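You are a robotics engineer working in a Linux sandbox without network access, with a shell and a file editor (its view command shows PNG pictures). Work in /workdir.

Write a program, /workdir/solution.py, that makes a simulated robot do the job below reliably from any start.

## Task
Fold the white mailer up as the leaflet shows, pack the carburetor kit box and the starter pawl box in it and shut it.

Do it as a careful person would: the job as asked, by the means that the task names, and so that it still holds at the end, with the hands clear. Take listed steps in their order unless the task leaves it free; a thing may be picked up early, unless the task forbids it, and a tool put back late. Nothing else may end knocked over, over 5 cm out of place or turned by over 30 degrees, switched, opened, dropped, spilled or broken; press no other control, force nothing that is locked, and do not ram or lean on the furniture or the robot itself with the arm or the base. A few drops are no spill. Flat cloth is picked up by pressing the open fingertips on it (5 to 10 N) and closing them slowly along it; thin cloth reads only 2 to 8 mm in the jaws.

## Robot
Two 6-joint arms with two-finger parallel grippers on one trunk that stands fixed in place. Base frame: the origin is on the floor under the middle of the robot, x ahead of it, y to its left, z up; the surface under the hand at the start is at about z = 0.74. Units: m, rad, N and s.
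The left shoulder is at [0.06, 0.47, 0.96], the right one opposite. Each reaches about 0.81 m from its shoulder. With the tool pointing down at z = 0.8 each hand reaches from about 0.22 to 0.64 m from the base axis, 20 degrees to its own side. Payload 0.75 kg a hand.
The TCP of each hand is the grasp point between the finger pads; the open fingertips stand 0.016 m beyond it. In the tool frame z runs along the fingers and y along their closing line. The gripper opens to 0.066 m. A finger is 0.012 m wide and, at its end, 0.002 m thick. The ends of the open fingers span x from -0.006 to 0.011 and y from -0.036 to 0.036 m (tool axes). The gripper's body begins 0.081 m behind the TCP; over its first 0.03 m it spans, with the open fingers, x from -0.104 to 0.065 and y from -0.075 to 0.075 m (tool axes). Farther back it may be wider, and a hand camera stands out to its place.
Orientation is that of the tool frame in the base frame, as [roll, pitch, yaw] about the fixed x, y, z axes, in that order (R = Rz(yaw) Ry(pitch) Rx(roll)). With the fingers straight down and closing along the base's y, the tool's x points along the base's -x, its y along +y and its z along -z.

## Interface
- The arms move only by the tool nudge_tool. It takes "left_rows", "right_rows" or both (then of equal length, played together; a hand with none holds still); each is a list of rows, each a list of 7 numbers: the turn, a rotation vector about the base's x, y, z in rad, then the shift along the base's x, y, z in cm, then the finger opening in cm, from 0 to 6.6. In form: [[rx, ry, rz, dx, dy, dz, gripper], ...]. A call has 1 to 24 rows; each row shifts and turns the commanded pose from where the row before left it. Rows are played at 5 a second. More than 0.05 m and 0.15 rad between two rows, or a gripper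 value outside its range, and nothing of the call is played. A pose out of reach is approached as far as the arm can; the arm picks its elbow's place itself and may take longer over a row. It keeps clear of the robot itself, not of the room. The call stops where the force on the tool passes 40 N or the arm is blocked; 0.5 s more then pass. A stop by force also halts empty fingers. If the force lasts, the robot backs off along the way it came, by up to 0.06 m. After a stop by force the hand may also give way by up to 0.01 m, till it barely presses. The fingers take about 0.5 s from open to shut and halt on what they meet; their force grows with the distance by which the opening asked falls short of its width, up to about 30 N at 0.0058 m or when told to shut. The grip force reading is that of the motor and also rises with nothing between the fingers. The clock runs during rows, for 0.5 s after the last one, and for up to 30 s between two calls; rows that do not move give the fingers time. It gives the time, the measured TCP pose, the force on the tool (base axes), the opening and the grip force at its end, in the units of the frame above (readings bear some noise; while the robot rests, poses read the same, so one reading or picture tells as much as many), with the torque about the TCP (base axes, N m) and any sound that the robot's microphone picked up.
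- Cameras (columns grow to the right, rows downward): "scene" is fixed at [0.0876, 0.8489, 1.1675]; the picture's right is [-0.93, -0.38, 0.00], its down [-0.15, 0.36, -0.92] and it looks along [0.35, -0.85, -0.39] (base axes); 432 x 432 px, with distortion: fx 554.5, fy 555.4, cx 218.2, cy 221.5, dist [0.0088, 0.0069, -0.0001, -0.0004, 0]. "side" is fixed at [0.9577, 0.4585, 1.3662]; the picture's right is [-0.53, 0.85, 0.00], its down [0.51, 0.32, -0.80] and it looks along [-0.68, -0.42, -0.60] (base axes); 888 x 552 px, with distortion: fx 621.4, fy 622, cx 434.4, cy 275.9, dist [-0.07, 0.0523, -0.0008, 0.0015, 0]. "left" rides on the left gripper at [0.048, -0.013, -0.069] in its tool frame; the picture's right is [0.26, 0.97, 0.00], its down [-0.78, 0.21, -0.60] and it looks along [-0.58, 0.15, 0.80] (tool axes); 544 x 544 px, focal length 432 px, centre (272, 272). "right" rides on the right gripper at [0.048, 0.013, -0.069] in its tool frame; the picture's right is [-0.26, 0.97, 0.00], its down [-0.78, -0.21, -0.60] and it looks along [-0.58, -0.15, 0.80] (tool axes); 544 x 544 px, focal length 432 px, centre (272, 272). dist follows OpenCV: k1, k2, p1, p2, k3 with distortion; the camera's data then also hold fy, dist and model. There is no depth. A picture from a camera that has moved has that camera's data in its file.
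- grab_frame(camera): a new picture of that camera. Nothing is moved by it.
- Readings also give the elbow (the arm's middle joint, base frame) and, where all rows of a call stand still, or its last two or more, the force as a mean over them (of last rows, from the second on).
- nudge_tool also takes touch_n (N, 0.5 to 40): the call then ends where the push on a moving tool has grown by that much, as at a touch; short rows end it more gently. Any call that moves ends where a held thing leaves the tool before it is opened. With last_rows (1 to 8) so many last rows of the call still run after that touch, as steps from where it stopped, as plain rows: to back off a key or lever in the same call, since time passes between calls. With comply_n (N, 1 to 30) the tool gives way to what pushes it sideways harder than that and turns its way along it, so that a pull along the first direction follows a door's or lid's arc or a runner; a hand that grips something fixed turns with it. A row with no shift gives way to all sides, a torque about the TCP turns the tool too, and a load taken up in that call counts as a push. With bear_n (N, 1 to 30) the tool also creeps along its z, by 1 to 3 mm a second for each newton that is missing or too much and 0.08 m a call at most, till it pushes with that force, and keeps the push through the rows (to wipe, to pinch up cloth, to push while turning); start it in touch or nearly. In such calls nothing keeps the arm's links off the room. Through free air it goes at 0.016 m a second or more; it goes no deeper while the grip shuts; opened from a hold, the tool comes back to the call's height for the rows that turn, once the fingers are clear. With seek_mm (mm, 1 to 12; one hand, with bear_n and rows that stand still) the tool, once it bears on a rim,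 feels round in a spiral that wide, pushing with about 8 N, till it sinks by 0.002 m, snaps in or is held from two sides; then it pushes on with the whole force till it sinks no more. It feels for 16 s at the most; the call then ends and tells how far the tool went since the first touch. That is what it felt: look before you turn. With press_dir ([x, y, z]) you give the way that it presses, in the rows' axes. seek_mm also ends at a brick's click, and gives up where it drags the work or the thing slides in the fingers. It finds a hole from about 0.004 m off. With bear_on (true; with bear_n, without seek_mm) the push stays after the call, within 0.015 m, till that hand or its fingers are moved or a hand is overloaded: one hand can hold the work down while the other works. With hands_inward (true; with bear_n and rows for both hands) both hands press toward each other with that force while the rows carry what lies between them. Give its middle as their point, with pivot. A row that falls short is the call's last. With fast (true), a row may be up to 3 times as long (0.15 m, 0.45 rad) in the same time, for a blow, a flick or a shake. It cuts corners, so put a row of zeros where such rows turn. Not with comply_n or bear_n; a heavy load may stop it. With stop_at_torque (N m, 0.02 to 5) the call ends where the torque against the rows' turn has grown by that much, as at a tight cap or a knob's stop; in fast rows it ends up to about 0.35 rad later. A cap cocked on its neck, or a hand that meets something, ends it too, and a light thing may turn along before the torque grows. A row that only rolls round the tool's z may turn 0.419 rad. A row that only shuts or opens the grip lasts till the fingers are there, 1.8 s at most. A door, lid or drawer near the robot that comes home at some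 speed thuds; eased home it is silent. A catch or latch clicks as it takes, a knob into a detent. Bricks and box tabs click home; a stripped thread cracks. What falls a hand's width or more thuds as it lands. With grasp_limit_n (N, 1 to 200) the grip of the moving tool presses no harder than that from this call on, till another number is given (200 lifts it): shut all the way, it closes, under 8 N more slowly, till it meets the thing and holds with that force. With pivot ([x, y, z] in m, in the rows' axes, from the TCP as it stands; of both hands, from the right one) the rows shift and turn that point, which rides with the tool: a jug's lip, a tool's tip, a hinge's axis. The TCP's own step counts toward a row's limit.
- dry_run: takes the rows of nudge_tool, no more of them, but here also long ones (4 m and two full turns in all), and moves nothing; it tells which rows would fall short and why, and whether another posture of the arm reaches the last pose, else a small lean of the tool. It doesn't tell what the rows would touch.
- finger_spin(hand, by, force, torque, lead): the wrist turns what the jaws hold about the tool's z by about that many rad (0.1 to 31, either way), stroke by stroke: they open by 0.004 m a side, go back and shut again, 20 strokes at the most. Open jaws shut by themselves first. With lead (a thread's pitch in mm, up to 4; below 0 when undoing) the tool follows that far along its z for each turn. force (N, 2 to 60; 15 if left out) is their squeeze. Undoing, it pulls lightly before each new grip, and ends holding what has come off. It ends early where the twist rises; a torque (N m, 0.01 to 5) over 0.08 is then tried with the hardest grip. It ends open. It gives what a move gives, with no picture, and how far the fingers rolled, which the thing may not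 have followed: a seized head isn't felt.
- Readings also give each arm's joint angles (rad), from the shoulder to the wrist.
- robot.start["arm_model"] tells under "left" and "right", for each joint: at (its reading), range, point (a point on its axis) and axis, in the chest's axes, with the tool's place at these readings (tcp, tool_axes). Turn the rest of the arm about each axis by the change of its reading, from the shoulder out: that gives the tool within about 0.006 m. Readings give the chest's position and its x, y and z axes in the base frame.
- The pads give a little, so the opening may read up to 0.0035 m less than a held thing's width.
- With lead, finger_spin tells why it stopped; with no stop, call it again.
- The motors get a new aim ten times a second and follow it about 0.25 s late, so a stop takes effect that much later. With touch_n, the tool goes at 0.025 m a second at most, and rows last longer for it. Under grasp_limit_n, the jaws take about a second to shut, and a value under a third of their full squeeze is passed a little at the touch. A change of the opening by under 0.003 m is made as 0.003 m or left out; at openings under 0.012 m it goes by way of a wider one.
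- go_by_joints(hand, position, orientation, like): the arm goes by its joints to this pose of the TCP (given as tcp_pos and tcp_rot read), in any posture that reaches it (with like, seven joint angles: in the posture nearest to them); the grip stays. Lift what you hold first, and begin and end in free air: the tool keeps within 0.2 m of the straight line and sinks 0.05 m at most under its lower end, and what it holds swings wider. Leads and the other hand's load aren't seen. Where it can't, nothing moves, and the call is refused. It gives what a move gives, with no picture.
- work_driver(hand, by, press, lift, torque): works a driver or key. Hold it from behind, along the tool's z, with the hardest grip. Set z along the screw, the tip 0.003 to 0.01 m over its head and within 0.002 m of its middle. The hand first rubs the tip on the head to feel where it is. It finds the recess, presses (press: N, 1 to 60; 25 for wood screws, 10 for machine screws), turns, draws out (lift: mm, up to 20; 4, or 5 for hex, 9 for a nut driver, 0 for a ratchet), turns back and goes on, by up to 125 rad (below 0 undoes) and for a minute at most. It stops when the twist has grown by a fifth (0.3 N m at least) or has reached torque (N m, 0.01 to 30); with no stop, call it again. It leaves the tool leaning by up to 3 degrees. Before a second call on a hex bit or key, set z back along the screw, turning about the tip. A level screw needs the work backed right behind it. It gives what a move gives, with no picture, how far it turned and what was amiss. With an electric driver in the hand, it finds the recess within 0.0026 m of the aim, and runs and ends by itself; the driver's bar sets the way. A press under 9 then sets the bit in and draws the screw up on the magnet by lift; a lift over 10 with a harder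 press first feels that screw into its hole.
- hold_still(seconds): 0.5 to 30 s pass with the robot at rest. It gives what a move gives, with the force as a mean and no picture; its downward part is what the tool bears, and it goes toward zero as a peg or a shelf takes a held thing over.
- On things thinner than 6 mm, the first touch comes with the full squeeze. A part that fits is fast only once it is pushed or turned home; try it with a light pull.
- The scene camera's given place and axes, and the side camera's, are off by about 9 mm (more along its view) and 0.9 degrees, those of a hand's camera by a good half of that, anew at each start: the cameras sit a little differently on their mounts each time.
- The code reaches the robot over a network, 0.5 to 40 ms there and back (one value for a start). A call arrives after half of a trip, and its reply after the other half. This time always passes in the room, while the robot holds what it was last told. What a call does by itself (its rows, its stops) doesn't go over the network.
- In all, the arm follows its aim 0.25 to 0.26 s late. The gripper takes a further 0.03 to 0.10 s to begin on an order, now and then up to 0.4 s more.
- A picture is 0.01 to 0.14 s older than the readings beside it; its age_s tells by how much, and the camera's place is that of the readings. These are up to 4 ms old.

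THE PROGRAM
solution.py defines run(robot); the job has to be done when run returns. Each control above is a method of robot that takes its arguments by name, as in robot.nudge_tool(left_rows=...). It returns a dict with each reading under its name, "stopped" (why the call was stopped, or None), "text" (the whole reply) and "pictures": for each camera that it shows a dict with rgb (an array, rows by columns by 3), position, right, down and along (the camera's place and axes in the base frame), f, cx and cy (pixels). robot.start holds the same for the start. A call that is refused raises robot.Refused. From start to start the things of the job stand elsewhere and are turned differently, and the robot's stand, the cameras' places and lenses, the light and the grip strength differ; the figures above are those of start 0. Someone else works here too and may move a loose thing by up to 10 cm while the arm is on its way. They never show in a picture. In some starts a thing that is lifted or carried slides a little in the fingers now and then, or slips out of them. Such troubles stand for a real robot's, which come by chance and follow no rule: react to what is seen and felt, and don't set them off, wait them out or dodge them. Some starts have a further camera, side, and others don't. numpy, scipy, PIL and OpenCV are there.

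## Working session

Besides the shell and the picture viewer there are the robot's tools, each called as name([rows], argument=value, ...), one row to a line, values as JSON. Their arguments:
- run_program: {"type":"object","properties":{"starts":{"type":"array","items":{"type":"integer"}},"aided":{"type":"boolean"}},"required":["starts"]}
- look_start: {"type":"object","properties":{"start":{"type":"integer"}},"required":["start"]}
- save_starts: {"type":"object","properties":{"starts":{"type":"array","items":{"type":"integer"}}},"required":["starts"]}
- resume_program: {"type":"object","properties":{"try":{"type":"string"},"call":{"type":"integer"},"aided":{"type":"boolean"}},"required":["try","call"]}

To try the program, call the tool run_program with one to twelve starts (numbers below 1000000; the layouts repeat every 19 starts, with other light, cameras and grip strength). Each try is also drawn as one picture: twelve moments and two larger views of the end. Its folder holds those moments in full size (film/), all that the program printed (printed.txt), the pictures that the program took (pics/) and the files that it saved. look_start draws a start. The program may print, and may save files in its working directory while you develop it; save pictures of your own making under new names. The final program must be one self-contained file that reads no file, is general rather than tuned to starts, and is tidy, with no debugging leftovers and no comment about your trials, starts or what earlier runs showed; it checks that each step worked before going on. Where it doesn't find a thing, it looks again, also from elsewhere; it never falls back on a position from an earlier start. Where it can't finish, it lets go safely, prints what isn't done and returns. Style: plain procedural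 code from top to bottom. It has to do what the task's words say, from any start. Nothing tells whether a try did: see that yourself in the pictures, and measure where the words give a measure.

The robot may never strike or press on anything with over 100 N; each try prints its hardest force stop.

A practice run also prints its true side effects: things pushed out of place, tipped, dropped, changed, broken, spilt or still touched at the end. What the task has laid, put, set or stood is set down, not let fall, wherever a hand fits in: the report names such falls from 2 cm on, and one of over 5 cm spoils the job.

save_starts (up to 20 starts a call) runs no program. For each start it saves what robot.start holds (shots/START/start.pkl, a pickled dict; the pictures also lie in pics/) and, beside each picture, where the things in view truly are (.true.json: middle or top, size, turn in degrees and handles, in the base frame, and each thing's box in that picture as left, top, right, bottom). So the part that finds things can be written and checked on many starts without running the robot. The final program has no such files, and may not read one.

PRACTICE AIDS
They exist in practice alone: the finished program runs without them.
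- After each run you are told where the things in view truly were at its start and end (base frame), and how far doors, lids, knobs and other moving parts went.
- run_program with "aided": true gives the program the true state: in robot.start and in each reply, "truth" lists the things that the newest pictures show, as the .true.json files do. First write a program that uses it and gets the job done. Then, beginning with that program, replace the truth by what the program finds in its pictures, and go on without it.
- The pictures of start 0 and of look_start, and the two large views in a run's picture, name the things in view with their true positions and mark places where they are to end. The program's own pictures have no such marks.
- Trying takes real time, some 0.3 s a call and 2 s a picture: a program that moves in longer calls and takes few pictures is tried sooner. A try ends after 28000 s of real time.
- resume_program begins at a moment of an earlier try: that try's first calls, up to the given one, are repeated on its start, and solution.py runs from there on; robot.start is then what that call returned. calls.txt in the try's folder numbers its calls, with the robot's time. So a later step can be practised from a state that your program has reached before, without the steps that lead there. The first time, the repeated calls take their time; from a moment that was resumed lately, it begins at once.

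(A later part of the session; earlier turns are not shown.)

```bash
cd /workdir; cat src/a_base.py src/b_model.py
```

```text
import cv2
import numpy as np
from scipy.ndimage import map_coordinates
from scipy.optimize import least_squares
from scipy.spatial.transform import Rotation

# ---------------------------------------------------------------- figures

TABLE = 0.74
CARD = 0.0028
SIDE = {"left": 1, "right": -1}
OTHER = {"left": "right", "right": "left"}
FIXED = ("scene", "side")
EX, EY, EZ = np.eye(3)

UPPER_ARM, FOREARM, HAND = np.hypot(0.3, 0.06), 0.3, 0.1997
TIP = np.array([0.0036, 0.0, 0.016])  # middle of the fingers' ends, from the TCP
STIFFNESS = np.array([70.0, 265.0, 227.0, 78.0, 75.0, 30.0])  # of each joint, N m / rad
OPEN = 66.0

NOW = {}  # the robot, its last reply and what is known of the mailer
ARM = {}  # per hand: command, grip and calibration


class Stuck(Exception):
    """A step that cannot be finished."""


# ---------------------------------------------------------------- geometry

def unit(v):
    v = np.asarray(v, float)
    return v / np.linalg.norm(v)


def rot(v):
    return cv2.Rodrigues(np.asarray(v, float))[0]


def rotvec(R):
    return Rotation.from_matrix(R).as_rotvec()


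def turn(axis, degrees):
    return rot(np.asarray(axis, float) * np.radians(degrees))


def tilted(azimuth, tilt, spin=0.0):
    """Tool axes: leaning by tilt from straight down, pointing toward azimuth, spun about z."""
    return turn(EZ, azimuth) @ turn(EY, 180 - tilt) @ turn(EZ, spin)


def shoulder(hand):
    return np.array([0.06, 0.47 * SIDE[hand], 0.96])


def forward(hand, q):
    """TCP pose for six joint angles."""
    s = -SIDE[hand]
    R = rot(EZ * s * q[0]) @ rot(EY * q[1])
    p = shoulder(hand) + R @ [0.06, 0, 0.3]
    R = R @ rot(EY * q[2]) @ rot(EZ * s * q[3])
    p = p + R[:, 2] * FOREARM
    R = R @ rot(EY * q[4]) @ rot(EZ * s * q[5])
    return p + R[:, 2] * HAND, R


def inverse(hand, p, R):
    """Joint angles for a TCP pose; the arm is stretched out where the pose is too far."""
    s = -SIDE[hand]
    w = p - HAND * R[:, 2] - shoulder(hand)
    d = min(np.linalg.norm(w), UPPER_ARM + FOREARM - 1e-5)
    heading, crank = np.arctan2(w[1], w[0]), np.arctan2(0.06, 0.3)
    lift = np.arctan2(np.hypot(w[0], w[1]), w[2]) - crank
    lift -= np.arccos((UPPER_ARM ** 2 + d * d - FOREARM ** 2) / (2 * UPPER_ARM * d))
    elbow = np.pi + crank - np.arccos((UPPER_ARM ** 2 + FOREARM ** 2 - d * d) / (2 * UPPER_ARM * FOREARM))
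    M = (rot(EZ * heading) @ rot(EY * (lift + elbow))).T @ R
    return np.array([s * heading, lift, elbow, s * np.arctan2(M[1, 2], M[0, 2]),
                     np.arccos(np.clip(M[2, 2], -1, 1)), s * np.arctan2(M[2, 1], -M[2, 0])])


def tip_from_joints(hand, q, cal=None):
    """True fingertip pose for joint readings. cal: joint offsets, shoulder shift, tool shift."""
    cal = ARM[hand]["cal"] if cal is None else cal
    p, R = forward(hand, q + cal[:6])
    return p + cal[6:9] + R @ (TIP + cal[9:12]), R


def joints_for_tip(hand, pose):
    cal = ARM[hand]["cal"]
    p, R = pose
    return inverse(hand, p - cal[6:9] - R @ (TIP + cal[9:12]), R) - cal[:6]


def read_pose(hand, reply):
    return np.array(reply[hand + "_tcp_pos"]), Rotation.from_euler("xyz", reply[hand + "_tcp_rot"]).as_matrix()


def joints(hand):
    return inverse(hand, *read_pose(hand, NOW["reply"]))


def tip(hand):
    return tip_from_joints(hand, joints(hand))


def reachable(hand, pose):
    q = joints_for_tip(hand, pose)
    return q[1] < 1.2 and 0.5 < q[2] < 2.45 and abs(q[3]) < 2.6 and 0.2 < q[4] < 2.1 and abs(q[5]) < 2.95


def jacobian(hand, q):
    return np.array([tip_from_joints(hand, q + step)[0] - tip_from_joints(hand, q - step)[0]
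                     for step in np.eye(6) * 1e-4]).T / 2e-4


def pressed(hand, pose, force):
    """The pose to aim at, so that the soft arm pushes with this force on something at that pose."""
    q = joints_for_tip(hand, pose)
    return tip_from_joints(hand, q + jacobian(hand, q).T @ force / STIFFNESS)


def droop(q):
    """How far each joint gives under the arm's own weight."""
    s, c = np.sin(q[1] + q[2]), np.cos(q[1] + q[2])
    elbow = 0.06 * np.cos(q[1]) + 0.3 * np.sin(q[1])
    hand = 0.3 * s + 0.1 * (np.cos(q[4]) * s + np.sin(q[4]) * np.cos(q[3]) * c)
    return np.array([0, 0.063 * elbow + 0.026 * hand, 0.03 * hand, -0.02 * np.sin(q[4]) * np.sin(q[3]) * s,
                     0.007 * (np.sin(q[4]) * c + np.cos(q[4]) * np.cos(q[3]) * s), 0])


def trail(q):
    """How far each joint trails its aim by friction."""
    return np.array([5.5, 4.0, 6.2, 1.2, 2.0, 5.5]) * 1e-3 + np.abs(droop(q)) * [0, 0.5, 0.2, 0.1, 0, 0]


def blend(a, b, t):
    return a[0] + (b[0] - a[0]) * t, rot(rotvec(b[1] @ a[1].T) * t) @ a[1]


# ---------------------------------------------------------------- moving

def begin(robot):
    NOW.update(robot=robot, reply=robot.start, place=None, folds=dict.fromkeys(PANELS, 0.0), boxes={}, leaflet=0.58,
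               carrying=None, clicks=0, locked=[], packed=[])
    for hand in SIDE:
        ARM[hand] = dict(cal=np.zeros(15), sag=np.zeros(6), mount=nominal_mount(hand), pictures=[],
                         grip=round(robot.start[hand + "_finger_gap"] * 1000, 1))
    command_anew({hand: park_pose(hand) for hand in outward(SIDE)})


def restart_command(hand):
    """After a stop the robot's command is the measured pose."""
    ARM[hand].update(command=read_pose(hand, NOW["reply"]), aim=joints(hand), goal=tip(hand), way=np.zeros(6))


def command_anew(poses):
    """Send both hands to fingertip poses given outright, so that the rows' starting point is known."""
    for _ in range(3):
        stopped = False
        for hand, pose in poses.items():
            q = joints_for_tip(hand, pose)
            p, R = forward(hand, q - droop(q) - ARM[hand]["sag"])
            try:
                NOW["reply"] = NOW["robot"].go_by_joints(
                    hand=hand, position=p.tolist(), orientation=Rotation.from_matrix(R).as_euler("xyz").tolist(),
                    like=list(NOW["reply"][hand + "_joint angles"]))
                ARM[hand].update(command=(p, R), aim=q, goal=pose, way=np.zeros(6))
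                stopped |= bool(NOW["reply"]["stopped"])
            except NOW["robot"].Refused:
                trace(("REFUSED", hand))
                restart_command(hand)
        if not stopped:
            return
    for hand in poses:
        restart_command(hand)


def play(paths, grips=None, free=False, **options):
    """Play one fingertip pose a row, leading each joint by its friction. True if not stopped.

    After a move in free air the joints' sag is learnt from where they came to rest.
    """
    count = len(next(iter(paths.values())))
    for first in range(0, count, 24):
        rows = {}
        for hand, path in paths.items():
            arm = ARM[hand]
            rows[hand + "_rows"] = []
            for i in range(first, min(first + 24, count)):
                if grips and hand in grips:
                    arm["grip"] = float(np.broadcast_to(grips[hand], count)[i])
                q = joints_for_tip(hand, path[i])
                arm["way"] = np.clip(arm["way"] + (q - arm["aim"]) / 0.001, -1, 1)
                p, R = forward(hand, q - droop(q) - arm["sag"] + arm["way"] * trail(q))
                spin, shift = rotvec(R @ arm["command"][1].T), p - arm["command"][0]
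                spin *= min(1, 0.148 / (np.linalg.norm(spin) + 1e-9))
                shift *= min(1, 0.049 / (np.linalg.norm(shift) + 1e-9))
                rows[hand + "_rows"].append([*map(float, spin), *map(float, shift * 100), arm["grip"] / 10])
                arm.update(aim=q, goal=path[i], command=(arm["command"][0] + shift, rot(spin) @ arm["command"][1]))
        reply = NOW["reply"] = NOW["robot"].nudge_tool(**rows, **options)
        NOW["clicks"] += "click" in reply["text"]
        if "left the tool" in (reply["stopped"] or ""):
            row = min(first + int(reply["stopped"].split()[3]), count) - 1
            command_anew({hand: paths[hand][row] if hand in paths else ARM[hand]["goal"] for hand in SIDE})
            rest = {hand: np.broadcast_to(values, count)[row:] for hand, values in (grips or {}).items()}
            return not NOW["carrying"] and play({hand: path[row:] for hand, path in paths.items()}, rest, **options)
        if reply["stopped"] or any("hand out of reach" in key for key in reply):
            for hand in SIDE if reply["stopped"] else paths:
                restart_command(hand)
            return False
    if free:
        for hand in paths:
            arm = ARM[hand]
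            arm["aim"] = joints(hand)
            arm["sag"] += 0.5 * (arm["aim"] - inverse(hand, *arm["command"]) - droop(arm["aim"])
                                 + arm["way"] * trail(arm["aim"]) - arm["sag"])
    return True


def spaced(hand, poses, step):
    """Distance along a chain of poses from the hand's last goal on, in rows of step mm."""
    chain = [ARM[hand]["goal"]] + poses
    return [max(np.linalg.norm(b[0] - a[0]) * 1000 / step, np.linalg.norm(rotvec(b[1] @ a[1].T)) / 0.1)
            for a, b in zip(chain, chain[1:])]


def move(step=15.0, grips=None, free=False, options=None, **goals):
    """Straight lines through each hand's pose or list of poses, both hands in step."""
    goals = {hand: goal if isinstance(goal, list) else [goal] for hand, goal in goals.items()}
    legs = max(len(poses) for poses in goals.values())
    goals = {hand: poses + poses[-1:] * (legs - len(poses)) for hand, poses in goals.items()}
    counts = np.ceil(np.max([spaced(hand, poses, step) for hand, poses in goals.items()], axis=0) + 1e-6)
    paths = {}
    for hand, poses in goals.items():
        chain = [ARM[hand]["goal"]] + poses
        paths[hand] = [blend(a, b, k / n) for a, b, n in zip(chain, chain[1:], counts) for k in np.arange(1, n + 1)]
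    return play(paths, grips, free, **(options or {}))


def settle(*hands, within=0.0015):
    """In free air: correct until the fingertips are where they were sent."""
    for _ in range(3):
        off = [hand for hand in hands if np.linalg.norm(tip(hand)[0] - ARM[hand]["goal"][0]) > within]
        if not off:
            return
        play({hand: [ARM[hand]["goal"]] * 2 for hand in off}, free=True)


def grip(rows=3, options=None, **openings):
    play({hand: [ARM[hand]["goal"]] * rows for hand in openings}, openings, **(options or {}))


def gap(hand):
    return NOW["reply"][hand + "_finger_gap"] * 1000


# ---------------------------------------------------------------- the mailer's shape

def mirrored(points, sx=1, sy=1):
    points = [(x * sx, y * sy) for x, y in points]
    return points if sx * sy > 0 else points[::-1]


def blank_panels():
    """name: (parent, point on the crease, its axis, outline), in mm on the flat blank.

    X runs to the right along the floor, Y toward the lid.
    """
    ear = [(85, 55), (128, 55), (131.5, 58.5), (131.5, 102.5), (107, 117.5), (85, 118.7)]
    panels = {
        "floor": (None, (0, 0), (1, 0), [(-88.2, -51.5), (88.2, -51.5), (88.2, 51.5), (-88.2, 51.5)]),
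        "front": ("floor", (0, -51.5), (-1, 0), [(-85, -120.5), (-10, -120.5), (-7, -113.8), (0, -111), (7, -113.8),
                                                 (10, -120.5), (85, -120.5), (85, -51.5), (-85, -51.5)]),
        "back": ("floor", (0, 51.5), (1, 0), [(-85, 51.5), (85, 51.5), (85, 120.7), (-85, 120.7)]),
        "lid": ("back", (0, 120.7), (1, 0), [(-77, 120.7), (77, 120.7), (77, 220.1), (-77, 220.1)]),
        "flap": ("lid", (0, 220.1), (1, 0), [(-72, 220.1), (72, 220.1), (70, 262), (67.5, 272), (60, 279.5), (50, 282),
                                             (-50, 282), (-60, 279.5), (-67.5, 272), (-70, 262)])}
    for hand, side in SIDE.items():
        s = -side
        for name, parent, x, outline in (
                ("front ear", "front", 85, mirrored(ear, 1, -1)),
                ("back ear", "back", 85, ear),
                ("outer", "floor", 88.2, [(88.2, -53), (157.3, -53), (157.3, 53), (88.2, 53)]),
                ("top", hand + " outer", 157.3, [(157.3, -49.5), (164.1, -49.3), (164.1, 49.3), (157.3, 49.5)]),
                ("inner", hand + " top", 164.1, [(164.1, -49.3), (231.5, -46.2), (231.5, -9), (234.3, -8), (234.3, 8),
                                                 (231.5, 9), (231.5, 46.2), (164.1, 49.3)]),
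                ("wing", "lid", 77, [(77, 123), (86, 124), (96, 127.5), (108, 134), (122, 146.5), (136, 164.5),
                                     (136, 191.5), (77, 213.5)])):
            panels[hand + " " + name] = (parent, (x * s, 0), (0, -s), mirrored(outline, s))
    return panels


PANELS = blank_panels()


def panel_frames(place, folds):
    """Each panel's (R, t) from the flat blank (m, z = 0 in mid card) to the base frame."""
    frames = {"floor": (rot(EZ * place[2]), np.array([place[0], place[1], TABLE + CARD / 2]))}
    for name, (parent, point, axis, _) in PANELS.items():
        if parent:
            R0, t0 = frames[parent]
            point, R = np.array([*point, 0]) / 1000, turn([*axis, 0], folds.get(name, 0))
            frames[name] = (R0 @ R, t0 + R0 @ (point - R @ point))
    return frames


def blank_outline(step):
    """Points (m) on the flat blank's rim, with their outward normals."""
    polygons = [np.array(panel[3], np.float32) for panel in PANELS.values()]
    points, normals = [], []
    for polygon in polygons:
        for a, b in zip(polygon, np.roll(polygon, -1, 0)):
            length = np.linalg.norm(b - a)
            normal, count = np.array([b[1] - a[1], a[0] - b[0]]) / length, max(int(length / step), 1)
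            for t in (np.arange(count) + 0.5) / count:
                p = a + (b - a) * t
                beyond = tuple(map(float, p + normal * 5))
                if length > 3 and all(cv2.pointPolygonTest(other, beyond, False) < 0 for other in polygons):
                    points.append([*p / 1000, CARD / 2])
                    normals.append([*normal, 0])
    return np.array(points), np.array(normals)


RIM, RIM_OUT = blank_outline(5)


def blank_map():
    """The flat blank at 2 px a mm from (-300, -200) on: each panel's number, and 255 off the card."""
    labels = np.full((1100, 1200), 255, np.uint8)
    for number, panel in enumerate(PANELS.values()):
        cv2.fillPoly(labels, [np.round((np.array(panel[3]) + [300, 200]) * 2).astype(np.int32)], number)
    return labels


LABELS = blank_map()
OFF_CARD = (cv2.distanceTransform((LABELS == 255).astype(np.uint8), cv2.DIST_L2, 5)
            - cv2.distanceTransform(cv2.erode(cv2.dilate((LABELS < 255).astype(np.uint8), np.ones((9, 9))), np.ones((9, 9))), cv2.DIST_L2, 5)) / 2


def on_blank(chart, points):
    """What a chart of the flat blank holds at these points (mm)."""
    cells = np.clip((points[..., :2] + [300, 200]) * 2 + 0.5, 0, [1199, 1099]).astype(int)
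    return chart[cells[..., 1], cells[..., 0]]


def off_card(points):
    """How far (mm) these points lie outside the flat blank; inside it, less than zero."""
    return on_blank(OFF_CARD, points)


def at(x, y, z):
    """Base-frame point for mm in the mailer's frame, z from the table."""
    place = NOW["place"]
    return np.array([place[0], place[1], TABLE]) + rot(EZ * place[2]) @ np.array([x, y, z]) / 1000


def pose_at(point, axes):
    """Fingertip pose from a point (mm) and tool axes in the mailer's frame."""
    return at(*point), rot(EZ * NOW["place"][2]) @ axes


def in_mailer(p):
    return (p - at(0, 0, 0)) @ rot(EZ * NOW["place"][2]) * 1000
```

```bash
cd /workdir; cat src/b_route.py src/c_see.py
```

```text
# ---------------------------------------------------------------- ways through free air

def hand_blocks(hand, opening):
    """The gripper as boxes (low corner, high corner) in the fingertip frame."""
    lens = -13 * SIDE[hand]
    blocks = [[(-24, -77, -117), (26, 77, -90)], [(20, lens - 12, -109), (63, lens + 12, -87)],
              [(-115, -35, -155), (-40, 35, -110)], [(-42, -38, -250), (30, 38, -117)]]
    for x0, x1, y0, y1, z0, z1 in ((-9, 8, 0, 7, -14, 0), (-15, 12, 1, 14, -30, -14),
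                                   (-22, 17, 3, 22, -48, -30), (-29, 24, 5, 28, -90, -48)):
        blocks += [[(x0, opening / 2 + y0, z0), (x1, opening / 2 + y1, z1)],
                   [(x0, -opening / 2 - y1, z0), (x1, -opening / 2 - y0, z1)]]
    return np.array(blocks, float) / 1000


def lattice(low, high, step):
    axes = [np.linspace(a, b, int((b - a) / step) + 2) for a, b in zip(low, high)]
    return np.stack(np.meshgrid(*axes), -1).reshape(-1, len(axes))


def forearm_points(hand, q, pose):
    R = rot(EZ * -SIDE[hand] * q[0]) @ rot(EY * q[1])
    elbow, wrist = shoulder(hand) + R @ [0.06, 0, 0.3], pose[0] - pose[1][:, 2] * (HAND + TIP[2])
    return wrist + np.linspace(0, 1, 7)[:, None] * (elbow - wrist)


def panel_points(outline):
    polygon = np.array(outline, np.float32)
    points = [p for p in lattice(polygon.min(0), polygon.max(0), 14)
              if cv2.pointPolygonTest(polygon, (float(p[0]), float(p[1])), False) >= 0]
    return np.c_[np.vstack([points, polygon]) / 1000, np.zeros(len(points) + len(polygon))]


PANEL_POINTS = {name: panel_points(panel[3]) for name, panel in PANELS.items()}


def obstacles(hand):
    """Points on the mailer, the small boxes and the other arm, and each point's radius."""
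    other = OTHER[hand]
    p, R = pose = tip(other)
    points = [p + lattice(*block, 0.025) @ R.T for block in hand_blocks(other, gap(other))]
    if NOW["place"] is not None:
        points += [t + PANEL_POINTS[name] @ R.T for name, (R, t) in panel_frames(NOW["place"], NOW["folds"]).items()]
    for box in NOW["boxes"].values():
        points.append(box["middle"] + lattice(-box["size"] / 2, box["size"] / 2, 0.02) @ rot(EZ * box["yaw"]).T)
    points = np.vstack(points + [forearm_points(other, joints(other), pose)])
    return points, np.r_[np.zeros(len(points) - 7), np.full(7, 0.05)]


def room(hand, q, blocks, points, radii):
    """How far (m) the arm at these joint angles is from everything else."""
    p, R = pose = tip_from_joints(hand, q)
    near = np.linalg.norm(points - p + R[:, 2] * 0.11, axis=1) < 0.23
    local = ((points[near] - p) @ R)[:, None]
    beyond = np.maximum(blocks[:, 0] - local, local - blocks[:, 1])
    gaps = np.linalg.norm(np.maximum(beyond, 0), axis=2) + np.minimum(beyond.max(2), 0) - radii[near, None]
    arm = np.linalg.norm(points[:, None] - forearm_points(hand, q, pose), axis=2) - radii[:, None] - 0.045
    picks = np.array(np.meshgrid([0, 1], [0, 1], [0, 1])).reshape(3, -1).T
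    x, y, z = (p + blocks[:, picks, [0, 1, 2]].reshape(-1, 3) @ R.T).T
    return min(gaps.min(initial=1), arm.min(), z.min() - TABLE - 0.005, np.maximum(x - 0.17, z - 0.825).min(),
               np.hypot(x - 0.06, np.abs(y) - 0.47).min() - 0.08, (NOW["leaflet"] + 0.3 * (z - TABLE) - x).min())


def travel(a, b):
    """Roughly how far (m) the hand's parts go between two sets of joint angles."""
    return np.linalg.norm((b - a) * [0.5, 0.5, 0.45, 0.2, 0.25, 0.14])


def route(hand, start, end, opening):
    """Joint angles to pass on a clear way, by two random trees that grow toward each other."""
    blocks, (points, radii) = hand_blocks(hand, opening), obstacles(hand)
    ends = [(q, room(hand, q, blocks, points, radii) - 0.003) for q in (start, end)]

    def clear(a, b):
        count = int(travel(a, b) / 0.012) + 1
        for q in a + (b - a) * np.arange(1, count + 1)[:, None] / count:
            needed = min([0.025] + [space + 0.2 * travel(q, tight) for tight, space in ends])
            if room(hand, q, blocks, points, radii) < needed:
                return False
        return True

    if clear(start, end):
        return [start, end]
    random, trees = np.random.default_rng(0), [[[start]], [[end]]]
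    for k in range(1200):
        mine, theirs = trees[k % 2], trees[1 - k % 2]
        target = start + (end - start) * random.uniform() + random.normal(size=6) * [0.3, 0.25, 0.3, 0.3, 0.3, 0.3]
        target = np.clip(target, [-3, -3, 0.5, -2.7, 0.25, -2.95], [3, 1.2, 2.45, 2.7, 2.0, 2.95])
        branch = min(mine, key=lambda way: travel(way[-1], target))
        new = branch[-1] + (target - branch[-1]) * min(1, random.uniform(0.03, 0.15) / travel(branch[-1], target))
        if not clear(branch[-1], new):
            continue
        mine.append(branch + [new])
        meeting = min(theirs, key=lambda way: travel(way[-1], new))
        if clear(new, meeting[-1]):
            way = mine[-1] + meeting[::-1] if k % 2 == 0 else meeting + mine[-1][::-1]
            short = [0]
            while short[-1] < len(way) - 1:
                short.append(next(i for i in range(len(way) - 1, short[-1], -1)
                                  if i == short[-1] + 1 or clear(way[short[-1]], way[i])))
            return [way[i] for i in short]
    raise Stuck("no clear way for the %s hand" % hand)


def fly(hand, pose, opening=None):
    """Through free air and round what stands in the way, joint by joint."""
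    opening = ARM[hand]["grip"] if opening is None else opening
    way = route(hand, joints_for_tip(hand, ARM[hand]["goal"]), joints_for_tip(hand, pose),
                opening if opening > 0 else max(gap(hand), 0) * (ARM[hand]["grip"] == 0))
    path = []
    for a, b in zip(way, way[1:]):
        poses = [tip_from_joints(hand, a + (b - a) * t) for t in np.linspace(0, 1, 9)]
        count = 2 + int(8 * max(max(np.linalg.norm(u[0] - v[0]) / 0.03, np.linalg.norm(rotvec(u[1] @ v[1].T)) / 0.115)
                                for u, v in zip(poses, poses[1:])))
        path += [tip_from_joints(hand, a + (b - a) * t) for t in [*np.arange(1, count) / count, 1 - 0.3 / count, 1]]
    if not play({hand: path}, {hand: opening}, free=True):
        raise Stuck("the %s hand was stopped on its way" % hand)


# ---------------------------------------------------------------- cameras

def camera_as_read(picture):
    axes = np.c_[picture["right"], picture["down"], picture["along"]]
    return np.array(picture["position"], float), Rotation.from_matrix(axes).as_matrix()


def project(points, camera, picture):
    local = (points - camera[0]) @ camera[1]
    depth = np.maximum(local[..., 2], 1e-3)
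    x, y = local[..., 0] / depth, local[..., 1] / depth
    if "dist" in picture:
        k1, k2, p1, p2, k3 = picture["dist"]
        r = np.minimum(x * x + y * y, 1.2)
        m = 1 + k1 * r + k2 * r * r + k3 * r ** 3
        x, y = x * m + 2 * p1 * x * y + p2 * (r + 2 * x * x), y * m + p1 * (r + 2 * y * y) + 2 * p2 * x * y
    return np.stack([x * picture["f"] + picture["cx"] - 0.5,
                     y * picture.get("fy", picture["f"]) + picture["cy"] - 0.5], -1)


def sample(image, uv):
    return map_coordinates(image, [uv[..., 1], uv[..., 0]], order=1, mode="nearest")


def inside(uv, picture, margin=3):
    height, width = picture["rgb"].shape[:2]
    return (uv.min(-1) > margin) & (uv[..., 0] < width - 1 - margin) & (uv[..., 1] < height - 1 - margin)


def nominal_mount(hand):
    """The hand camera's pose in the fingertip frame, as designed."""
    s = SIDE[hand]
    axes = np.c_[[0.256 * s, 0.9666, 0], [-0.7757, 0.2056 * s, -0.5967], [-0.5768, 0.1528 * s, 0.8024]]
    return np.array([0.0478, -0.0127 * s, -0.0692]) - TIP, Rotation.from_matrix(axes).as_matrix()


def hand_camera(hand, q, cal=None):
    cal = ARM[hand]["cal"] if cal is None else cal
    p, R = tip_from_joints(hand, q, cal)
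    place, axes = ARM[hand]["mount"]
    return p + R @ place, R @ rot(cal[12:15]) @ axes


def snap(name):
    """A new picture; a hand's picture carries the joint readings and the finger opening."""
    picture = dict(NOW["robot"].grab_frame(camera=name)["pictures"][name], name=name)
    if name in SIDE:
        picture.update(joints=joints(name), gap=gap(name))
    return picture


def camera_of(picture):
    if picture["name"] in SIDE:
        return hand_camera(picture["name"], picture["joints"])
    return NOW.get(picture["name"]) or camera_as_read(picture)


def strongest_steps(image, uv, normals, reach, skip=None):
    """Along each normal, where the image falls most steeply, and by how much."""
    s = np.arange(-reach - 2, reach + 2.1, 0.5)
    spots = uv[:, None] + normals[:, None] * s[None, :, None]
    values = sample(image, spots)
    fall, s = values[:, :-4] - values[:, 4:], s[2:-2]
    if skip is not None:
        fall[sample(skip, spots)[:, 2:-2] > 0] = 0
    best = np.argmax(fall * (1 - 0.3 * np.abs(s) / (reach + 2)), 1)
    top = fall[np.arange(len(best)), best]
    weight = np.maximum(fall - 0.6 * top[:, None], 0) * (np.abs(np.arange(len(s)) - best[:, None]) < 5)
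    return uv + normals * ((weight * s).sum(1) / (weight.sum(1) + 1e-9))[:, None], top


def finger_edges(picture, mount):
    """Pixels on the fingers' outlines near their ends, with outward normals."""
    corners = np.array([[8.5, 2.3, 0], [16.6, 19.8, -40], [8.5, 0, 0], [-1.3, 0, 0], [-15.7, 4.1, -40]])
    points, normals = [], []
    for s in (-1, 1):
        ends = (corners + [-TIP[0] * 1000, picture["gap"] / 2, 0]) * [1, s, 1] / 1000
        for a, b, sign, count in ((0, 1, 1, 12), (2, 3, -1, 6), (3, 4, -1, 12)):
            uv = project(ends[a] + (ends[b] - ends[a]) * np.linspace(0.1, 0.8, count)[:, None], mount, picture)
            along = unit(uv[-1] - uv[0])
            points.append(uv)
            normals.append(np.tile(np.array([along[1], -along[0]]) * s * sign, (count, 1)))
    return np.vstack(points), np.vstack(normals)


def fit_mount(hand, pictures):
    """Where the camera sits on the hand, from the open fingers' outlines in its pictures."""
    place, axes = nominal_mount(hand)
    picture = pictures[0]
    red = np.percentile([p["rgb"][..., 0] for p in pictures], 75, axis=0)
    dark = -cv2.GaussianBlur(np.minimum(red, 130).astype(np.float32), (0, 0), 0.8)
    x = np.zeros(6)

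    def mount(x):
        return place + x[:3] * 0.004, rot(x[3:] * 0.007) @ axes

    for reach in (70, 50, 30, 15, 8, 4, 3):
        uv, normals = finger_edges(picture, mount(x))
        found, fall = strongest_steps(dark, uv, normals, reach)
        good = (fall > 12) & inside(uv, picture)
        x = least_squares(lambda x: np.r_[((finger_edges(picture, mount(x))[0] - found) * normals).sum(1)[good]
                                          / max(reach / 6, 0.5), x], x, loss="soft_l1").x
    ARM[hand]["mount"] = mount(x)


def finger_mask(picture):
    """Where the picture's own fingers may be."""
    mask = np.zeros(picture["rgb"].shape[:2], np.uint8)
    if picture["name"] in SIDE:
        body = np.array([[-6.5, -1, 1.5], [6.5, -1, 1.5], [-6.5, 4, 1.5], [6.5, 4, 1.5], [-24, 2, -50], [18, 2, -50],
                         [-24, 26, -50], [18, 26, -50], [-33, 2, -75], [20, 2, -62], [-33, 36, -75], [20, 36, -62]])
        for s in (-1, 1):
            uv = project((body + [0, picture["gap"] / 2, 0]) * [1, s, 1] / 1000, ARM[picture["name"]]["mount"], picture)
            cv2.fillConvexPoly(mask, cv2.convexHull(np.clip(uv, -5000, 5000).astype(np.int32)), 1)
    return mask


def from_above(picture, camera, xs, ys, height):
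    """The picture laid on a level plane (rows along ys, columns along xs), and where it is valid."""
    gx, gy = np.meshgrid(xs, ys)
    points = np.dstack([gx, gy, np.full_like(gx, height)])
    uv = project(points, camera, picture).astype(np.float32)
    rgb = cv2.remap(cv2.GaussianBlur(picture["rgb"], (0, 0), 0.8), uv[..., 0], uv[..., 1], cv2.INTER_LINEAR)
    hidden = cv2.remap(finger_mask(picture), uv[..., 0], uv[..., 1], cv2.INTER_NEAREST)
    ahead = (points - camera[0]) @ camera[1][:, 2] > 0.02
    return rgb.astype(np.float32), inside(uv, picture) & ahead & (hidden == 0)


# ---------------------------------------------------------------- the flat blank

def paleness(rgb):
    """High on white card and paper, low on wood, whether lit or shaded."""
    return np.log((rgb[..., 2] + 6.0) / (rgb[..., 0] + 6.0))


def pale_limit(picture):
    """The paleness midway between that of the wood and that of the card, for this picture's camera."""
    key = "limit " + picture["name"]
    if key not in NOW:
        uv = [project(at(0, 0, 0) + (RIM + RIM_OUT * 0.008 * way) @ rot(EZ * NOW["place"][2]).T, camera_of(picture), picture) for way in (1, -1)]
        NOW[key] = np.mean([np.median(sample(paleness(picture["rgb"]), u[inside(u, picture)])) for u in uv])
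    return NOW[key]


def search_blank(picture, camera, near=None):
    """The flat blank's place (x, y, yaw) whose rim best parts pale card from brown wood."""
    cell = 0.004
    xs, ys = np.arange(-0.15, 0.9, cell), np.arange(-0.7, 0.7, cell)
    rgb, valid = from_above(picture, camera, xs, ys, TABLE + CARD)
    valid &= rgb[..., 0] > 45
    pale = paleness(rgb)
    weight = cv2.GaussianBlur(valid.astype(np.float32), (0, 0), 1.5)
    pale = cv2.GaussianBlur(pale * valid, (0, 0), 1.5) / (weight + 1e-3)
    slope = np.dstack([cv2.Sobel(pale, -1, 1, 0), cv2.Sobel(pale, -1, 0, 1)]) / 8
    slope *= ((weight > 0.8) / np.maximum(np.linalg.norm(slope, axis=2), 0.05))[..., None]
    half, best = 75, (-1.0, None)
    yaws = np.arange(-180, 180, 3.0) if near is None else np.degrees(near[2]) + np.arange(-21, 22, 3.0)
    gx, gy = np.meshgrid(xs[half:-half], ys[half:-half])
    allowed = gx > 0.12 if near is None else np.hypot(gx - near[0], gy - near[1]) < 0.13
    for yaw in yaws:
        R = turn(EZ, yaw)
        spots = np.round((RIM @ R.T)[:, :2] / cell).astype(int) + half
        pattern = np.zeros((2 * half + 1, 2 * half + 1, 2), np.float32)
        pattern[spots[:, 1], spots[:, 0]] = -(RIM_OUT @ R.T)[:, :2]
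        score = cv2.matchTemplate(slope.astype(np.float32), pattern, cv2.TM_CCORR) * allowed / len(RIM)
        k = np.unravel_index(score.argmax(), score.shape)
        if score[k] > best[0]:
            best = (float(score[k]), np.array([gx[k], gy[k], np.radians(yaw)]))
    return best


def fit_camera_to_blank(picture, camera, place, reaches=(30, 20, 12, 8, 5, 4, 3)):
    """The camera's pose in the blank's frame, its covariance and the count of rim points that fit."""
    R, t = panel_frames(place, {})["floor"]
    start = (R.T @ (camera[0] - t), R.T @ camera[1])
    rgb = picture["rgb"].astype(np.float32)
    blue = cv2.GaussianBlur(np.log(rgb[..., 2] + 8), (0, 0), 0.8)
    skip = finger_mask(picture) | cv2.dilate((cv2.blur(rgb[..., 0], (3, 3)) < 40).astype(np.uint8), np.ones((5, 5)))
    x = np.zeros(6)

    def moved(x):
        return start[0] + x[:3], rot(x[3:]) @ start[1]

    for reach in reaches:
        uv = project(RIM, moved(x), picture)
        along = project(RIM + np.cross(EZ, RIM_OUT) * 1e-3, moved(x), picture) - uv
        normals = -np.c_[along[:, 1], -along[:, 0]] / (np.linalg.norm(along, axis=1)[:, None] + 1e-9)
        facing = ((moved(x)[0] - RIM) * RIM_OUT).sum(1) > 0
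        rim = RIM - np.outer(facing, EZ) * CARD * 0.3
        found, fall = strongest_steps(blue, uv, normals, reach, skip)
        seen = inside(uv, picture) & (sample(skip, uv) == 0)
        good = seen & (fall > 0.15)
        if good.sum() < 25:
            return None
        scale = max(reach / 6, 0.5) * np.where(facing[good], 3.0, 1.0)
        fit = least_squares(lambda x: np.r_[((project(rim[good], moved(x), picture) - found[good])
                                             * normals[good]).sum(1) / scale, x[:3] / 0.02, x[3:] / 0.08],
                            x, loss="cauchy", x_scale=[0.01] * 3 + [0.03] * 3)
        x = fit.x
    fitting = int((np.abs(fit.fun[:-6]) < 2.5).sum())
    if fitting < 0.6 * seen.sum():
        return None
    return moved(x), np.linalg.inv(fit.jac.T @ fit.jac) * 4, fitting


def fit_arms(views, place):
    """Both arms' calibration and the blank's place, from pictures with known poses over the blank."""
    spread = np.array([0.02] * 3 + [0.07] * 3 + [0.005] * 3 + [0.001] * 3 + [0.005] * 3)
    weights = [np.linalg.inv(np.linalg.cholesky(cov + np.diag([4e-4 ** 2] * 3 + [1.5e-3 ** 2] * 3)))
               for _, _, cov in views]

    def unpack(x):
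        both = np.r_[np.zeros(6), x[30:33] * 0.005, np.zeros(6)]
        return ({"left": x[:15] * spread + both, "right": x[15:30] * spread + both},
                place + x[33:] * [0.05, 0.05, 0.2])

    def errors(x):
        cals, where = unpack(x)
        R, t = rot(EZ * where[2]), np.array([where[0], where[1], TABLE + CARD / 2])
        out = [x]
        for (picture, seen, _), weight in zip(views, weights):
            p, axes = hand_camera(picture["name"], picture["joints"], cals[picture["name"]])
            out.append(weight @ np.r_[R.T @ (p - t) - seen[0], rotvec(R.T @ axes @ seen[1].T)])
        return np.concatenate(out)

    x = least_squares(errors, np.zeros(36), max_nfev=8).x
    fit = least_squares(errors, x, loss="soft_l1", f_scale=2.0, max_nfev=25)
    cals, NOW["place"] = unpack(fit.x)
    for hand in SIDE:
        ARM[hand]["cal"] = cals[hand]
        ARM[hand]["goal"] = tip_from_joints(hand, ARM[hand]["aim"])
    return np.linalg.norm(fit.fun[36:].reshape(-1, 6), axis=1)
```

```bash
cd /workdir; cat src/d_cal.py src/e_look.py src/g_pack.py src/h_job.py
```

```text
# ---------------------------------------------------------------- first look and calibration

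# ways to look at the blank: veer from the shoulder's line, tilt, spin (degrees), and distance (m)
VIEWS = [(0, 0, 0, 0.36), (20, 30, 60, 0.24), (-25, 25, 90, 0.33), (25, 42, 130, 0.3),
         (25, 25, -90, 0.33), (0, 10, -45, 0.24), (-25, 42, -130, 0.3), (0, 30, -110, 0.22)]


def park_pose(hand):
    return np.array([0.32, 0.36 * SIDE[hand], 0.97]), tilted(-20 * SIDE[hand], 0)


def heading(hand, point):
    d = point - shoulder(hand)
    return np.degrees(np.arctan2(d[1], d[0]))


def view_pose(hand, target, axes, distance):
    """The fingertip pose with these axes whose camera looks at target from that distance."""
    place, camera_axes = ARM[hand]["mount"]
    return target - axes @ camera_axes[:, 2] * distance - axes @ place, axes


def hand_points(pose, opening=OPEN):
    """Corners of the fingers and the gripper's body."""
    half = opening / 2
    corners = [[x, s * (half + y), z] for s in (-1, 1)
               for x, y, z in ((-5, 2, 0), (5, 2, 0), (-30, 30, -68), (18, 30, -68))]
    corners += [[x, s * y, z] for s in (-1, 1)
                for x, y, z in ((-30, 75, -97), (62, 40, -97), (20, 75, -97), (-108, 25, -97), (-108, 25, -150))]
    return pose[0] + np.array(corners) / 1000 @ pose[1].T


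def roomy(hand, pose):
    """In reach, and clear of the robot's own platform and of the leaflet."""
    points = hand_points(pose)
    rise = np.maximum(points[:, 2] - TABLE, 0)
    return (reachable(hand, pose) and np.all((points[:, 0] > 0.185) | (points[:, 2] > 0.87))
            and np.all(points[:, 0] < 0.56 + 0.3 * rise))


def outward(hands):
    """The hands in the order in which they should leave the work: the innermost first."""
    return sorted(hands, key=lambda hand: SIDE[hand] * tip(hand)[0][1])


def park(*hands):
    for hand in outward(hands):
        fly(hand, park_pose(hand), OPEN)


def find_blank():
    """The flat blank's rough place, from the fixed cameras and, if need be, from the hands'."""
    pictures = [snap(name) for name in FIXED if name in NOW["robot"].start["pictures"]]
    score, place = max((search_blank(p, camera_of(p)) for p in pictures), key=lambda found: found[0])
    for hand, x in (("left", 0.34), ("right", 0.34), ("left", 0.44), ("right", 0.44)):
        if score > 0.3:
            break
        fly(hand, view_pose(hand, np.array([x, 0, TABLE]), tilted(-60 * SIDE[hand], 0), 0.42), OPEN)
        picture = snap(hand)
        score, place = max((score, place), search_blank(picture, camera_of(picture)), key=lambda found: found[0])
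        park(hand)
    trace(("blank", score, place))
    if score < 0.2:
        raise Stuck("the flat mailer was not found")
    NOW["place"] = place


def calibrate(angles):
    """Learn from pictures of the flat blank where the hands and the fixed cameras truly are. Gives the pictures."""
    pictures, views = [], []
    for hand, s in SIDE.items():
        for veer, tilt, spin, distance in angles:
            for back in (0, 0.04, 0.08, 0.12):
                target = at(0, 45, 0) + [0, s * back, 0]
                pose = view_pose(hand, target, tilted(heading(hand, target) + veer * s, tilt, spin * s), distance)
                if roomy(hand, pose):
                    fly(hand, pose)
                    pictures.append(snap(hand))
                    break
        park(hand)
        ARM[hand]["pictures"] += [p for p in pictures if p["name"] == hand]
        fit_mount(hand, ARM[hand]["pictures"])
    for picture in pictures:
        camera = camera_of(picture)
        fit = fit_camera_to_blank(picture, camera, search_blank(picture, camera, NOW["place"])[1])
        if fit:
            views.append((picture, fit[0], fit[1]))
    if min(sum(view[0]["name"] == hand for view in views) for hand in SIDE) < 2:
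        raise Stuck("the hands' cameras did not see the flat mailer well")
    errors = fit_arms(views, NOW["place"])
    trace(("cal", len(pictures), np.round(errors, 1).tolist(), [np.round(ARM[h]["cal"] * 1000).astype(int).tolist() for h in SIDE]))
    for name in FIXED:
        if name in NOW["robot"].start["pictures"]:
            picture = snap(name)
            camera = camera_of(picture)
            fit = fit_camera_to_blank(picture, camera, search_blank(picture, camera, NOW["place"])[1], (12, 8, 5, 4, 3, 2))
            if fit:
                R, t = panel_frames(NOW["place"], {})["floor"]
                NOW[name] = (t + R @ fit[0][0], R @ fit[0][1])
            pictures.append(picture)
    return pictures


def find_leaflet(pictures):
    """How far ahead the leaflet's foot stands: the first long run of paper beyond the blank."""
    cell = 0.004
    xs, ys = np.arange(0.45, 0.85, cell), np.arange(-0.45, 0.45, cell)
    local = in_mailer(np.dstack([*np.meshgrid(xs, ys), np.full((len(ys), len(xs)), TABLE)]))
    votes, seen = 0, 0
    for picture in pictures:
        rgb, valid = from_above(picture, camera_of(picture), xs, ys, TABLE)
        valid &= rgb[..., 0] > 45
        votes, seen = votes + (valid & (paleness(rgb) > pale_limit(picture))), seen + valid
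    paper = (votes > 0.5 * seen) & (off_card(local) > 12)
    runs = np.flatnonzero(paper.sum(0) * cell > 0.12)
    if len(runs):
        NOW["leaflet"] = max(xs[runs[0]] - 0.008, 0.56)


# ---------------------------------------------------------------- looking at the work

def look_pose(hand):
    target = np.array([np.clip(at(0, 15, 0)[0], 0.33, 0.42), np.clip(at(0, 15, 0)[1], -0.1, 0.1), TABLE + 0.04])
    return view_pose(hand, target, tilted(-64 * SIDE[hand], 8), 0.38)


# ---------------------------------------------------------------- packing

SLOTS = {"carburetor kit box": -27, "starter pawl box": 33}  # where each lies along the floor, mm


def grasp_pose(hand, middle, yaw, height, lean):
    """Across the width of a box that lies with its length along yaw, the tool leaning toward its near end."""
    return np.array([*middle[:2], TABLE + height - 0.0125]), rot(EZ * (yaw + np.pi / 2)) @ turn(EX, lean) @ tilted(180, 0, -90)


def best_grasp(box, leans):
    """(hand, yaw, lean) with which a hand reaches the box most easily, or None."""
    for lean in leans:
        choices = []
        for hand, side in SIDE.items():
            for yaw in (box["yaw"], box["yaw"] + np.pi):
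                pose = grasp_pose(hand, box["middle"], yaw, box["size"][2], lean)
                if reachable(hand, pose) and reachable(hand, raised(pose, 50)) and joints_for_tip(hand, pose)[4] > 0.3:
                    choices.append((abs(joints_for_tip(hand, pose)[5]) - 20 * side * box["middle"][1], hand, yaw, lean))
        if choices:
            return min(choices)[1:]
    return None


def pick_up(name, hand, yaw, lean):
    """Take a small box lightly by its long sides and lift it. Gives the tool's axes."""
    box = NOW["boxes"][name]
    grasp = grasp_pose(hand, box["middle"], yaw, box["size"][2], lean)
    fly(hand, raised(grasp, 50), OPEN)
    move(free=True, **{hand: raised(grasp, 22)})
    settle(hand)
    move(step=8, **{hand: grasp})
    grip(options={"grasp_limit_n": 10}, **{hand: 0})
    trace(gap(hand), hand)
    if abs(gap(hand) + 1 - box["size"][1] * 1000) > 4:
        raise Stuck("the %s is not in the jaws" % name)
    NOW["carrying"] = NOW["boxes"].pop(name)
    move(step=12, **{hand: raised(grasp, 45)})


def release(hand, spare):
    box, NOW["carrying"] = NOW["carrying"], None
    grip(4, {"grasp_limit_n": 200}, **{hand: min(box["size"][1] * 1000 + spare, OPEN)})
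    return box


def clearance(box, points):
    """How far (m) the nearest of these points lies from a small box, seen from above."""
    local = np.abs((points - box["middle"]) @ rot(EZ * box["yaw"]))[:, :2]
    return np.linalg.norm(np.maximum(local - box["size"][:2] / 2, 0), axis=1).min()


def work_area(goal):
    """Points where the mailer will pass on its way to the goal, and where the hands will work low over the table."""
    areas = [lattice([0.2, -0.31, 0], [0.485, 0.25, 0], 0.015), lattice([0.26, -0.36, 0], [0.39, 0.36, 0], 0.015)]
    return np.vstack(areas + [outline_points(on_the_way(NOW["place"], goal, t)) for t in np.linspace(0.1, 1, 19)])


def set_aside(name, area):
    """Move a small box to the nearest spot that is clear of the work."""
    box = NOW["boxes"][name]
    grasp = best_grasp(box, (17, 32, 2))
    if grasp is None:
        raise Stuck("the %s is out of reach" % name)
    hand, yaw, lean = grasp
    side = SIDE[hand]
    farthest = max(side * box["middle"][1], 0.29)
    taken = np.vstack([outline_points(NOW["place"])] + [other["middle"][None] for other in NOW["boxes"].values() if other is not box])
    spots = [dict(box, middle=np.array([x, y * side, box["middle"][2]]), yaw=-side * np.pi / 2)
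             for x, y in lattice([0.33, 0.2], [min(NOW["leaflet"] - 0.05, 0.55), farthest], 0.012)]
    spots = [s for s in spots if reachable(hand, raised(grasp_pose(hand, s["middle"], s["yaw"], box["size"][2], lean), 45))]
    goal = max(spots, key=lambda s: 5 * min(clearance(s, taken), 0.012) + min(clearance(s, area), 0.02)
               - 0.02 * np.linalg.norm(s["middle"] - box["middle"]))
    park(OTHER[hand])
    pick_up(name, hand, yaw, lean)
    pose = grasp_pose(hand, goal["middle"], goal["yaw"], box["size"][2], lean)
    fly(hand, raised(pose, 45))
    move(step=6, **{hand: raised(pose, -1)})
    release(hand, 20)
    NOW["boxes"][name] = goal
    trace(("aside", goal["middle"], clearance(goal, area)))
    move(**{hand: raised(pose, 60)})


def pack(name):
    """Lay a small box on the mailer's floor, its length from front to back."""
    def over_floor(y, height):
        return pose_at((x, y, rest + height), turn(EY, -4 * np.sign(x)) @ turn(EX, 17) @ tilted(180, 0, -90))

    box = NOW["boxes"][name]
    x, rest = SLOTS[name], box["size"][2] * 1000 - 8.5
    hand, yaw, lean = best_grasp(box, (17,))
    park(OTHER[hand])
    pick_up(name, hand, yaw, lean)
    fly(hand, over_floor(-25, 100))
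    move(free=True, step=10, **{hand: over_floor(1, 80)})
    settle(hand)
    trace(gap(hand), hand)
    move(step=10, **{hand: [over_floor(3, 60), over_floor(3, 8)]})
    move(step=3, **{hand: over_floor(3, -1)})
    trace(gap(hand), hand)
    release(hand, 7)
    NOW["packed"].append(name)
    move(step=12, **{hand: [over_floor(3, 30), over_floor(-3, 75), over_floor(-25, 100)]})
    trace("out", hand)


# ---------------------------------------------------------------- the lid

def hold_inside(hand):
    hold_down(hand, 96, 11, turn(EX, 25) @ tilted(180, -3, -90), OPEN, 24, 100)


def fold_flap(hand):
    """Take the tuck flap from the side and roll the hand about its crease."""
    def on_flap(angle, out=0.0):
        point, _ = on_panel("flap", {"flap": angle}, 55 + out, 220.1 + 42, 0)
        return spot(hand, point, turn(EX, NOW["folds"]["lid"] + angle) @ tilted(180, 88, 180))

    hold_inside(OTHER[hand])
    fly(hand, on_flap(0, 60), 40)
    move(free=True, step=10, **{hand: on_flap(0)})
    grip(**{hand: 0})
    trace(gap(hand), hand)
    for angles in ((15, 30), (45, 60), (75, 90), (105, 120), (135, 150)):
        move(step=6, **{hand: [on_flap(angle) for angle in angles]})
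        trace(gap(hand), hand)
    NOW["reply"] = NOW["robot"].hold_still(seconds=4)
    move(step=10, **{hand: [on_flap(angle) for angle in (130, 105, 80)]})
    grip(**{hand: 30})
    move(**{hand: on_flap(80, 70)})
    NOW["folds"]["flap"] = 80
    let_go(OTHER[hand], 100)
    trace("out", hand)


def fold_wing(hand):
    """Sweep a lid wing in with one finger, then pinch it flat on the lid, so that it springs back to square."""
    def stage(angle, reach, behind, spare, force):
        point, way = on_panel("right wing", {"right wing": angle}, 77 + reach, 172, behind)
        opening = (on_panel("lid", {}, 60, 172, spare)[0] - point)[1]
        return stage_of(hand, point, tilted(177, 76), 1, np.clip(opening, 14 * (angle < 170), OPEN), way * force)

    hold_inside(OTHER[hand])
    start, opening, _ = stage(-8, 46, 22, 0, 0)
    fly(hand, drawn_back(start, 50), opening)
    move(free=True, **{hand: start})
    sweep(hand, [stage(*figures) for figures in ((15, 48, 6, 18, 3), (45, 48, 4, 18, 3), (75, 47, 3, 18, 2.5), (100, 46, 3, 10, 2.5),
                                                 (125, 44, 3, 4, 2), (150, 40, 3, 2, 1))])
    last = stage(178, 36, 3, 2, 0)
    move(step=6, grips={hand: 0}, **{hand: last[0]})
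    NOW["reply"] = NOW["robot"].hold_still(seconds=3)
    trace("pinch", hand)
    for pose, opening, _ in (stage(140, 42, 5, 14, 0), stage(100, 50, 8, 18, 0)):
        move(step=10, grips={hand: opening}, **{hand: pose})
    move(**{hand: drawn_back(pose, 75)})
    NOW["folds"][hand + " wing"] = 98
    let_go(OTHER[hand], 100)
    trace("out", hand)


def shut_lid(hand):
    """Take the lid by its front crease, squeeze the flap in, and lead it down behind the front wall."""
    def stage(lid, flap, spare, along, down):
        folds = {"lid": lid, "flap": flap}
        on_lid, way = on_panel("lid", folds, 12, 220.1 - 24, 1.4 + spare)
        on_flap, _ = on_panel("flap", folds, 12, 220.1 + 24, 1.4 + spare)
        axes = turn(EX, NOW["folds"]["back"] + lid + flap / 2 - 180) @ tilted(180, np.interp(lid, [10, 32, 50], [44, 24, 8]), 0)
        return stage_of(hand, on_lid, axes, -1, np.linalg.norm(on_lid - on_flap), way * down + np.cross(EX, way) * along)

    def on_top(lid, lean, opening, force):
        point, way = on_panel("lid", {"lid": lid}, 10, 220.1 - 22, 3)
        return stage_of(hand, point, turn(EX, lean) @ tilted(180, 8, 0), -1, opening, way * force)

    def push(stages):
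        for pose, opening, force in stages:
            move(step=6, grips={hand: opening}, **{hand: (pressed(hand, pose, force)[0], pose[1])})
            trace(round(opening), hand)

    lid, flap = NOW["folds"]["lid"], NOW["folds"]["flap"]
    park(OTHER[hand])
    start, opening, _ = stage(lid, flap, 8, 0, 0)
    fly(hand, drawn_back(start, 55), opening)
    move(free=True, step=10, **{hand: start})
    push([stage(lid, 100, 0, 2, 0), stage(lid + 3, 118, 0, 6, 1)]
         + [stage(angle, 120, 0, along, 3) for angle, along in ((18, 8), (32, 7), (45, 4), (57, 3), (70, 2))])
    push([on_top(70, 30, 45, 3), on_top(78, 15, OPEN, 4), on_top(88, 0, OPEN, 6), on_top(90, 0, OPEN, 15)])
    NOW["reply"] = NOW["robot"].hold_still(seconds=3)
    move(step=8, **{hand: [raised(on_top(90, 0, OPEN, 0)[0], height) for height in (10, 80)]})
    NOW["folds"].update(lid=90, flap=88)
    trace("out", hand)


# ---------------------------------------------------------------- the job

BLANK_PLACE = np.array([0.37, 0.0, np.radians(-105)])  # where the front and back walls are folded
BOX_PLACE = np.array([0.36, 0.0, np.radians(-90)])  # where all the rest is done


def retreat():
    """Let go and draw both hands back."""
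    NOW["carrying"] = None
    command_anew({hand: tip(hand) for hand in SIDE})
    grip(4, {"grasp_limit_n": 200}, **{hand: min(max(gap(hand) + 12, 30), OPEN) for hand in SIDE})
    for hand in SIDE:
        pose = tip(hand)
        if pose[0][2] < TABLE + 0.16:
            move(step=10, **{hand: [raised(pose, 4), drawn_back(raised(pose, 4), 75)]})


def until(done, what, action, *arguments, tries=3, doubt=()):
    """Do a step and look at the result, again if need be, until it is seen to be done."""
    for _ in range(tries):
        if done():
            return
        trace(("STEP", what))
        try:
            action(*arguments)
        except Stuck as trouble:
            print("While trying to %s: %s." % (what, trouble))
            trace(("STUCK", str(trouble)))
            retreat()
        look(*doubt)
    if not done():
        raise Stuck("could not " + what)


def fold(name, least, action, *arguments, doubt=()):
    until(lambda: NOW["folds"][name] > least, "fold the " + name, action, *arguments, doubt=(name, *doubt))


def make_room(goal):
    for name in SLOTS:
        look_for_box(name)
        area = work_area(goal)
        if clearance(NOW["boxes"][name], area) < 0.008:
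            set_aside(name, area)


def lay_out():
    find_blank()
    find_leaflet(calibrate(VIEWS[::2]))
    trace(("leaflet", NOW["leaflet"]))
    make_room(BLANK_PLACE)
    until(lambda: is_at(BLANK_PLACE), "slide the blank between the arms", drag, BLANK_PLACE, tries=12)
    park(*SIDE)
    calibrate(VIEWS)
    make_room(BLANK_PLACE)


def fold_walls():
    fold("back", 30, start_wall, "right", 1, doubt=["right back ear"])
    until(lambda: is_at(BLANK_PLACE), "slide the blank between the arms", drag, BLANK_PLACE)
    fold("back", 83, flatten_back, doubt=["lid"])
    fold("front", 30, start_wall, "left", -1, doubt=["left front ear"])
    fold("front", 83, flatten_front)
    until(lambda: is_at(BOX_PLACE), "set the mailer straight", slide_by_wall, "right", BOX_PLACE)


def fold_ears():
    for hand in ("right", "left"):
        fold(hand + " back ear", 85, fold_ear, hand, 1, doubt=["back"])
        fold(hand + " front ear", 85, fold_ear, hand, -1, doubt=["front"])


def fold_sides():
    for hand in ("right", "left"):
        until(lambda: is_at(BOX_PLACE, 0.018, 6), "set the mailer straight", slide_by_wall, "right", BOX_PLACE)
        fold(hand + " outer", 30, raise_side, hand, doubt=[hand + " top"])
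        if not NOW["locked"]:
            for wall, end in (("back", 1), ("front", -1)):
                if NOW["folds"][wall] < 83.5:
                    fold_ear(OTHER[hand], end)
                    look(wall)
        until(lambda: hand in NOW["locked"], "lock the %s side" % hand, lock_side, hand, doubt=[hand + " outer", hand + " top"])


def pack_boxes():
    for name in SLOTS:
        look_for_box(name)
        until(lambda: name in NOW["packed"], "pack the " + name, pack, name)


def shut():
    fold("flap", 65, fold_flap, "right", doubt=["lid"])
    for hand in ("right", "left"):
        fold(hand + " wing", 88, fold_wing, hand, doubt=["lid"])
    fold("lid", 85, shut_lid, "right", doubt=["flap"])


STAGES = [lay_out, fold_walls, fold_ears, fold_sides, pack_boxes, shut]
```

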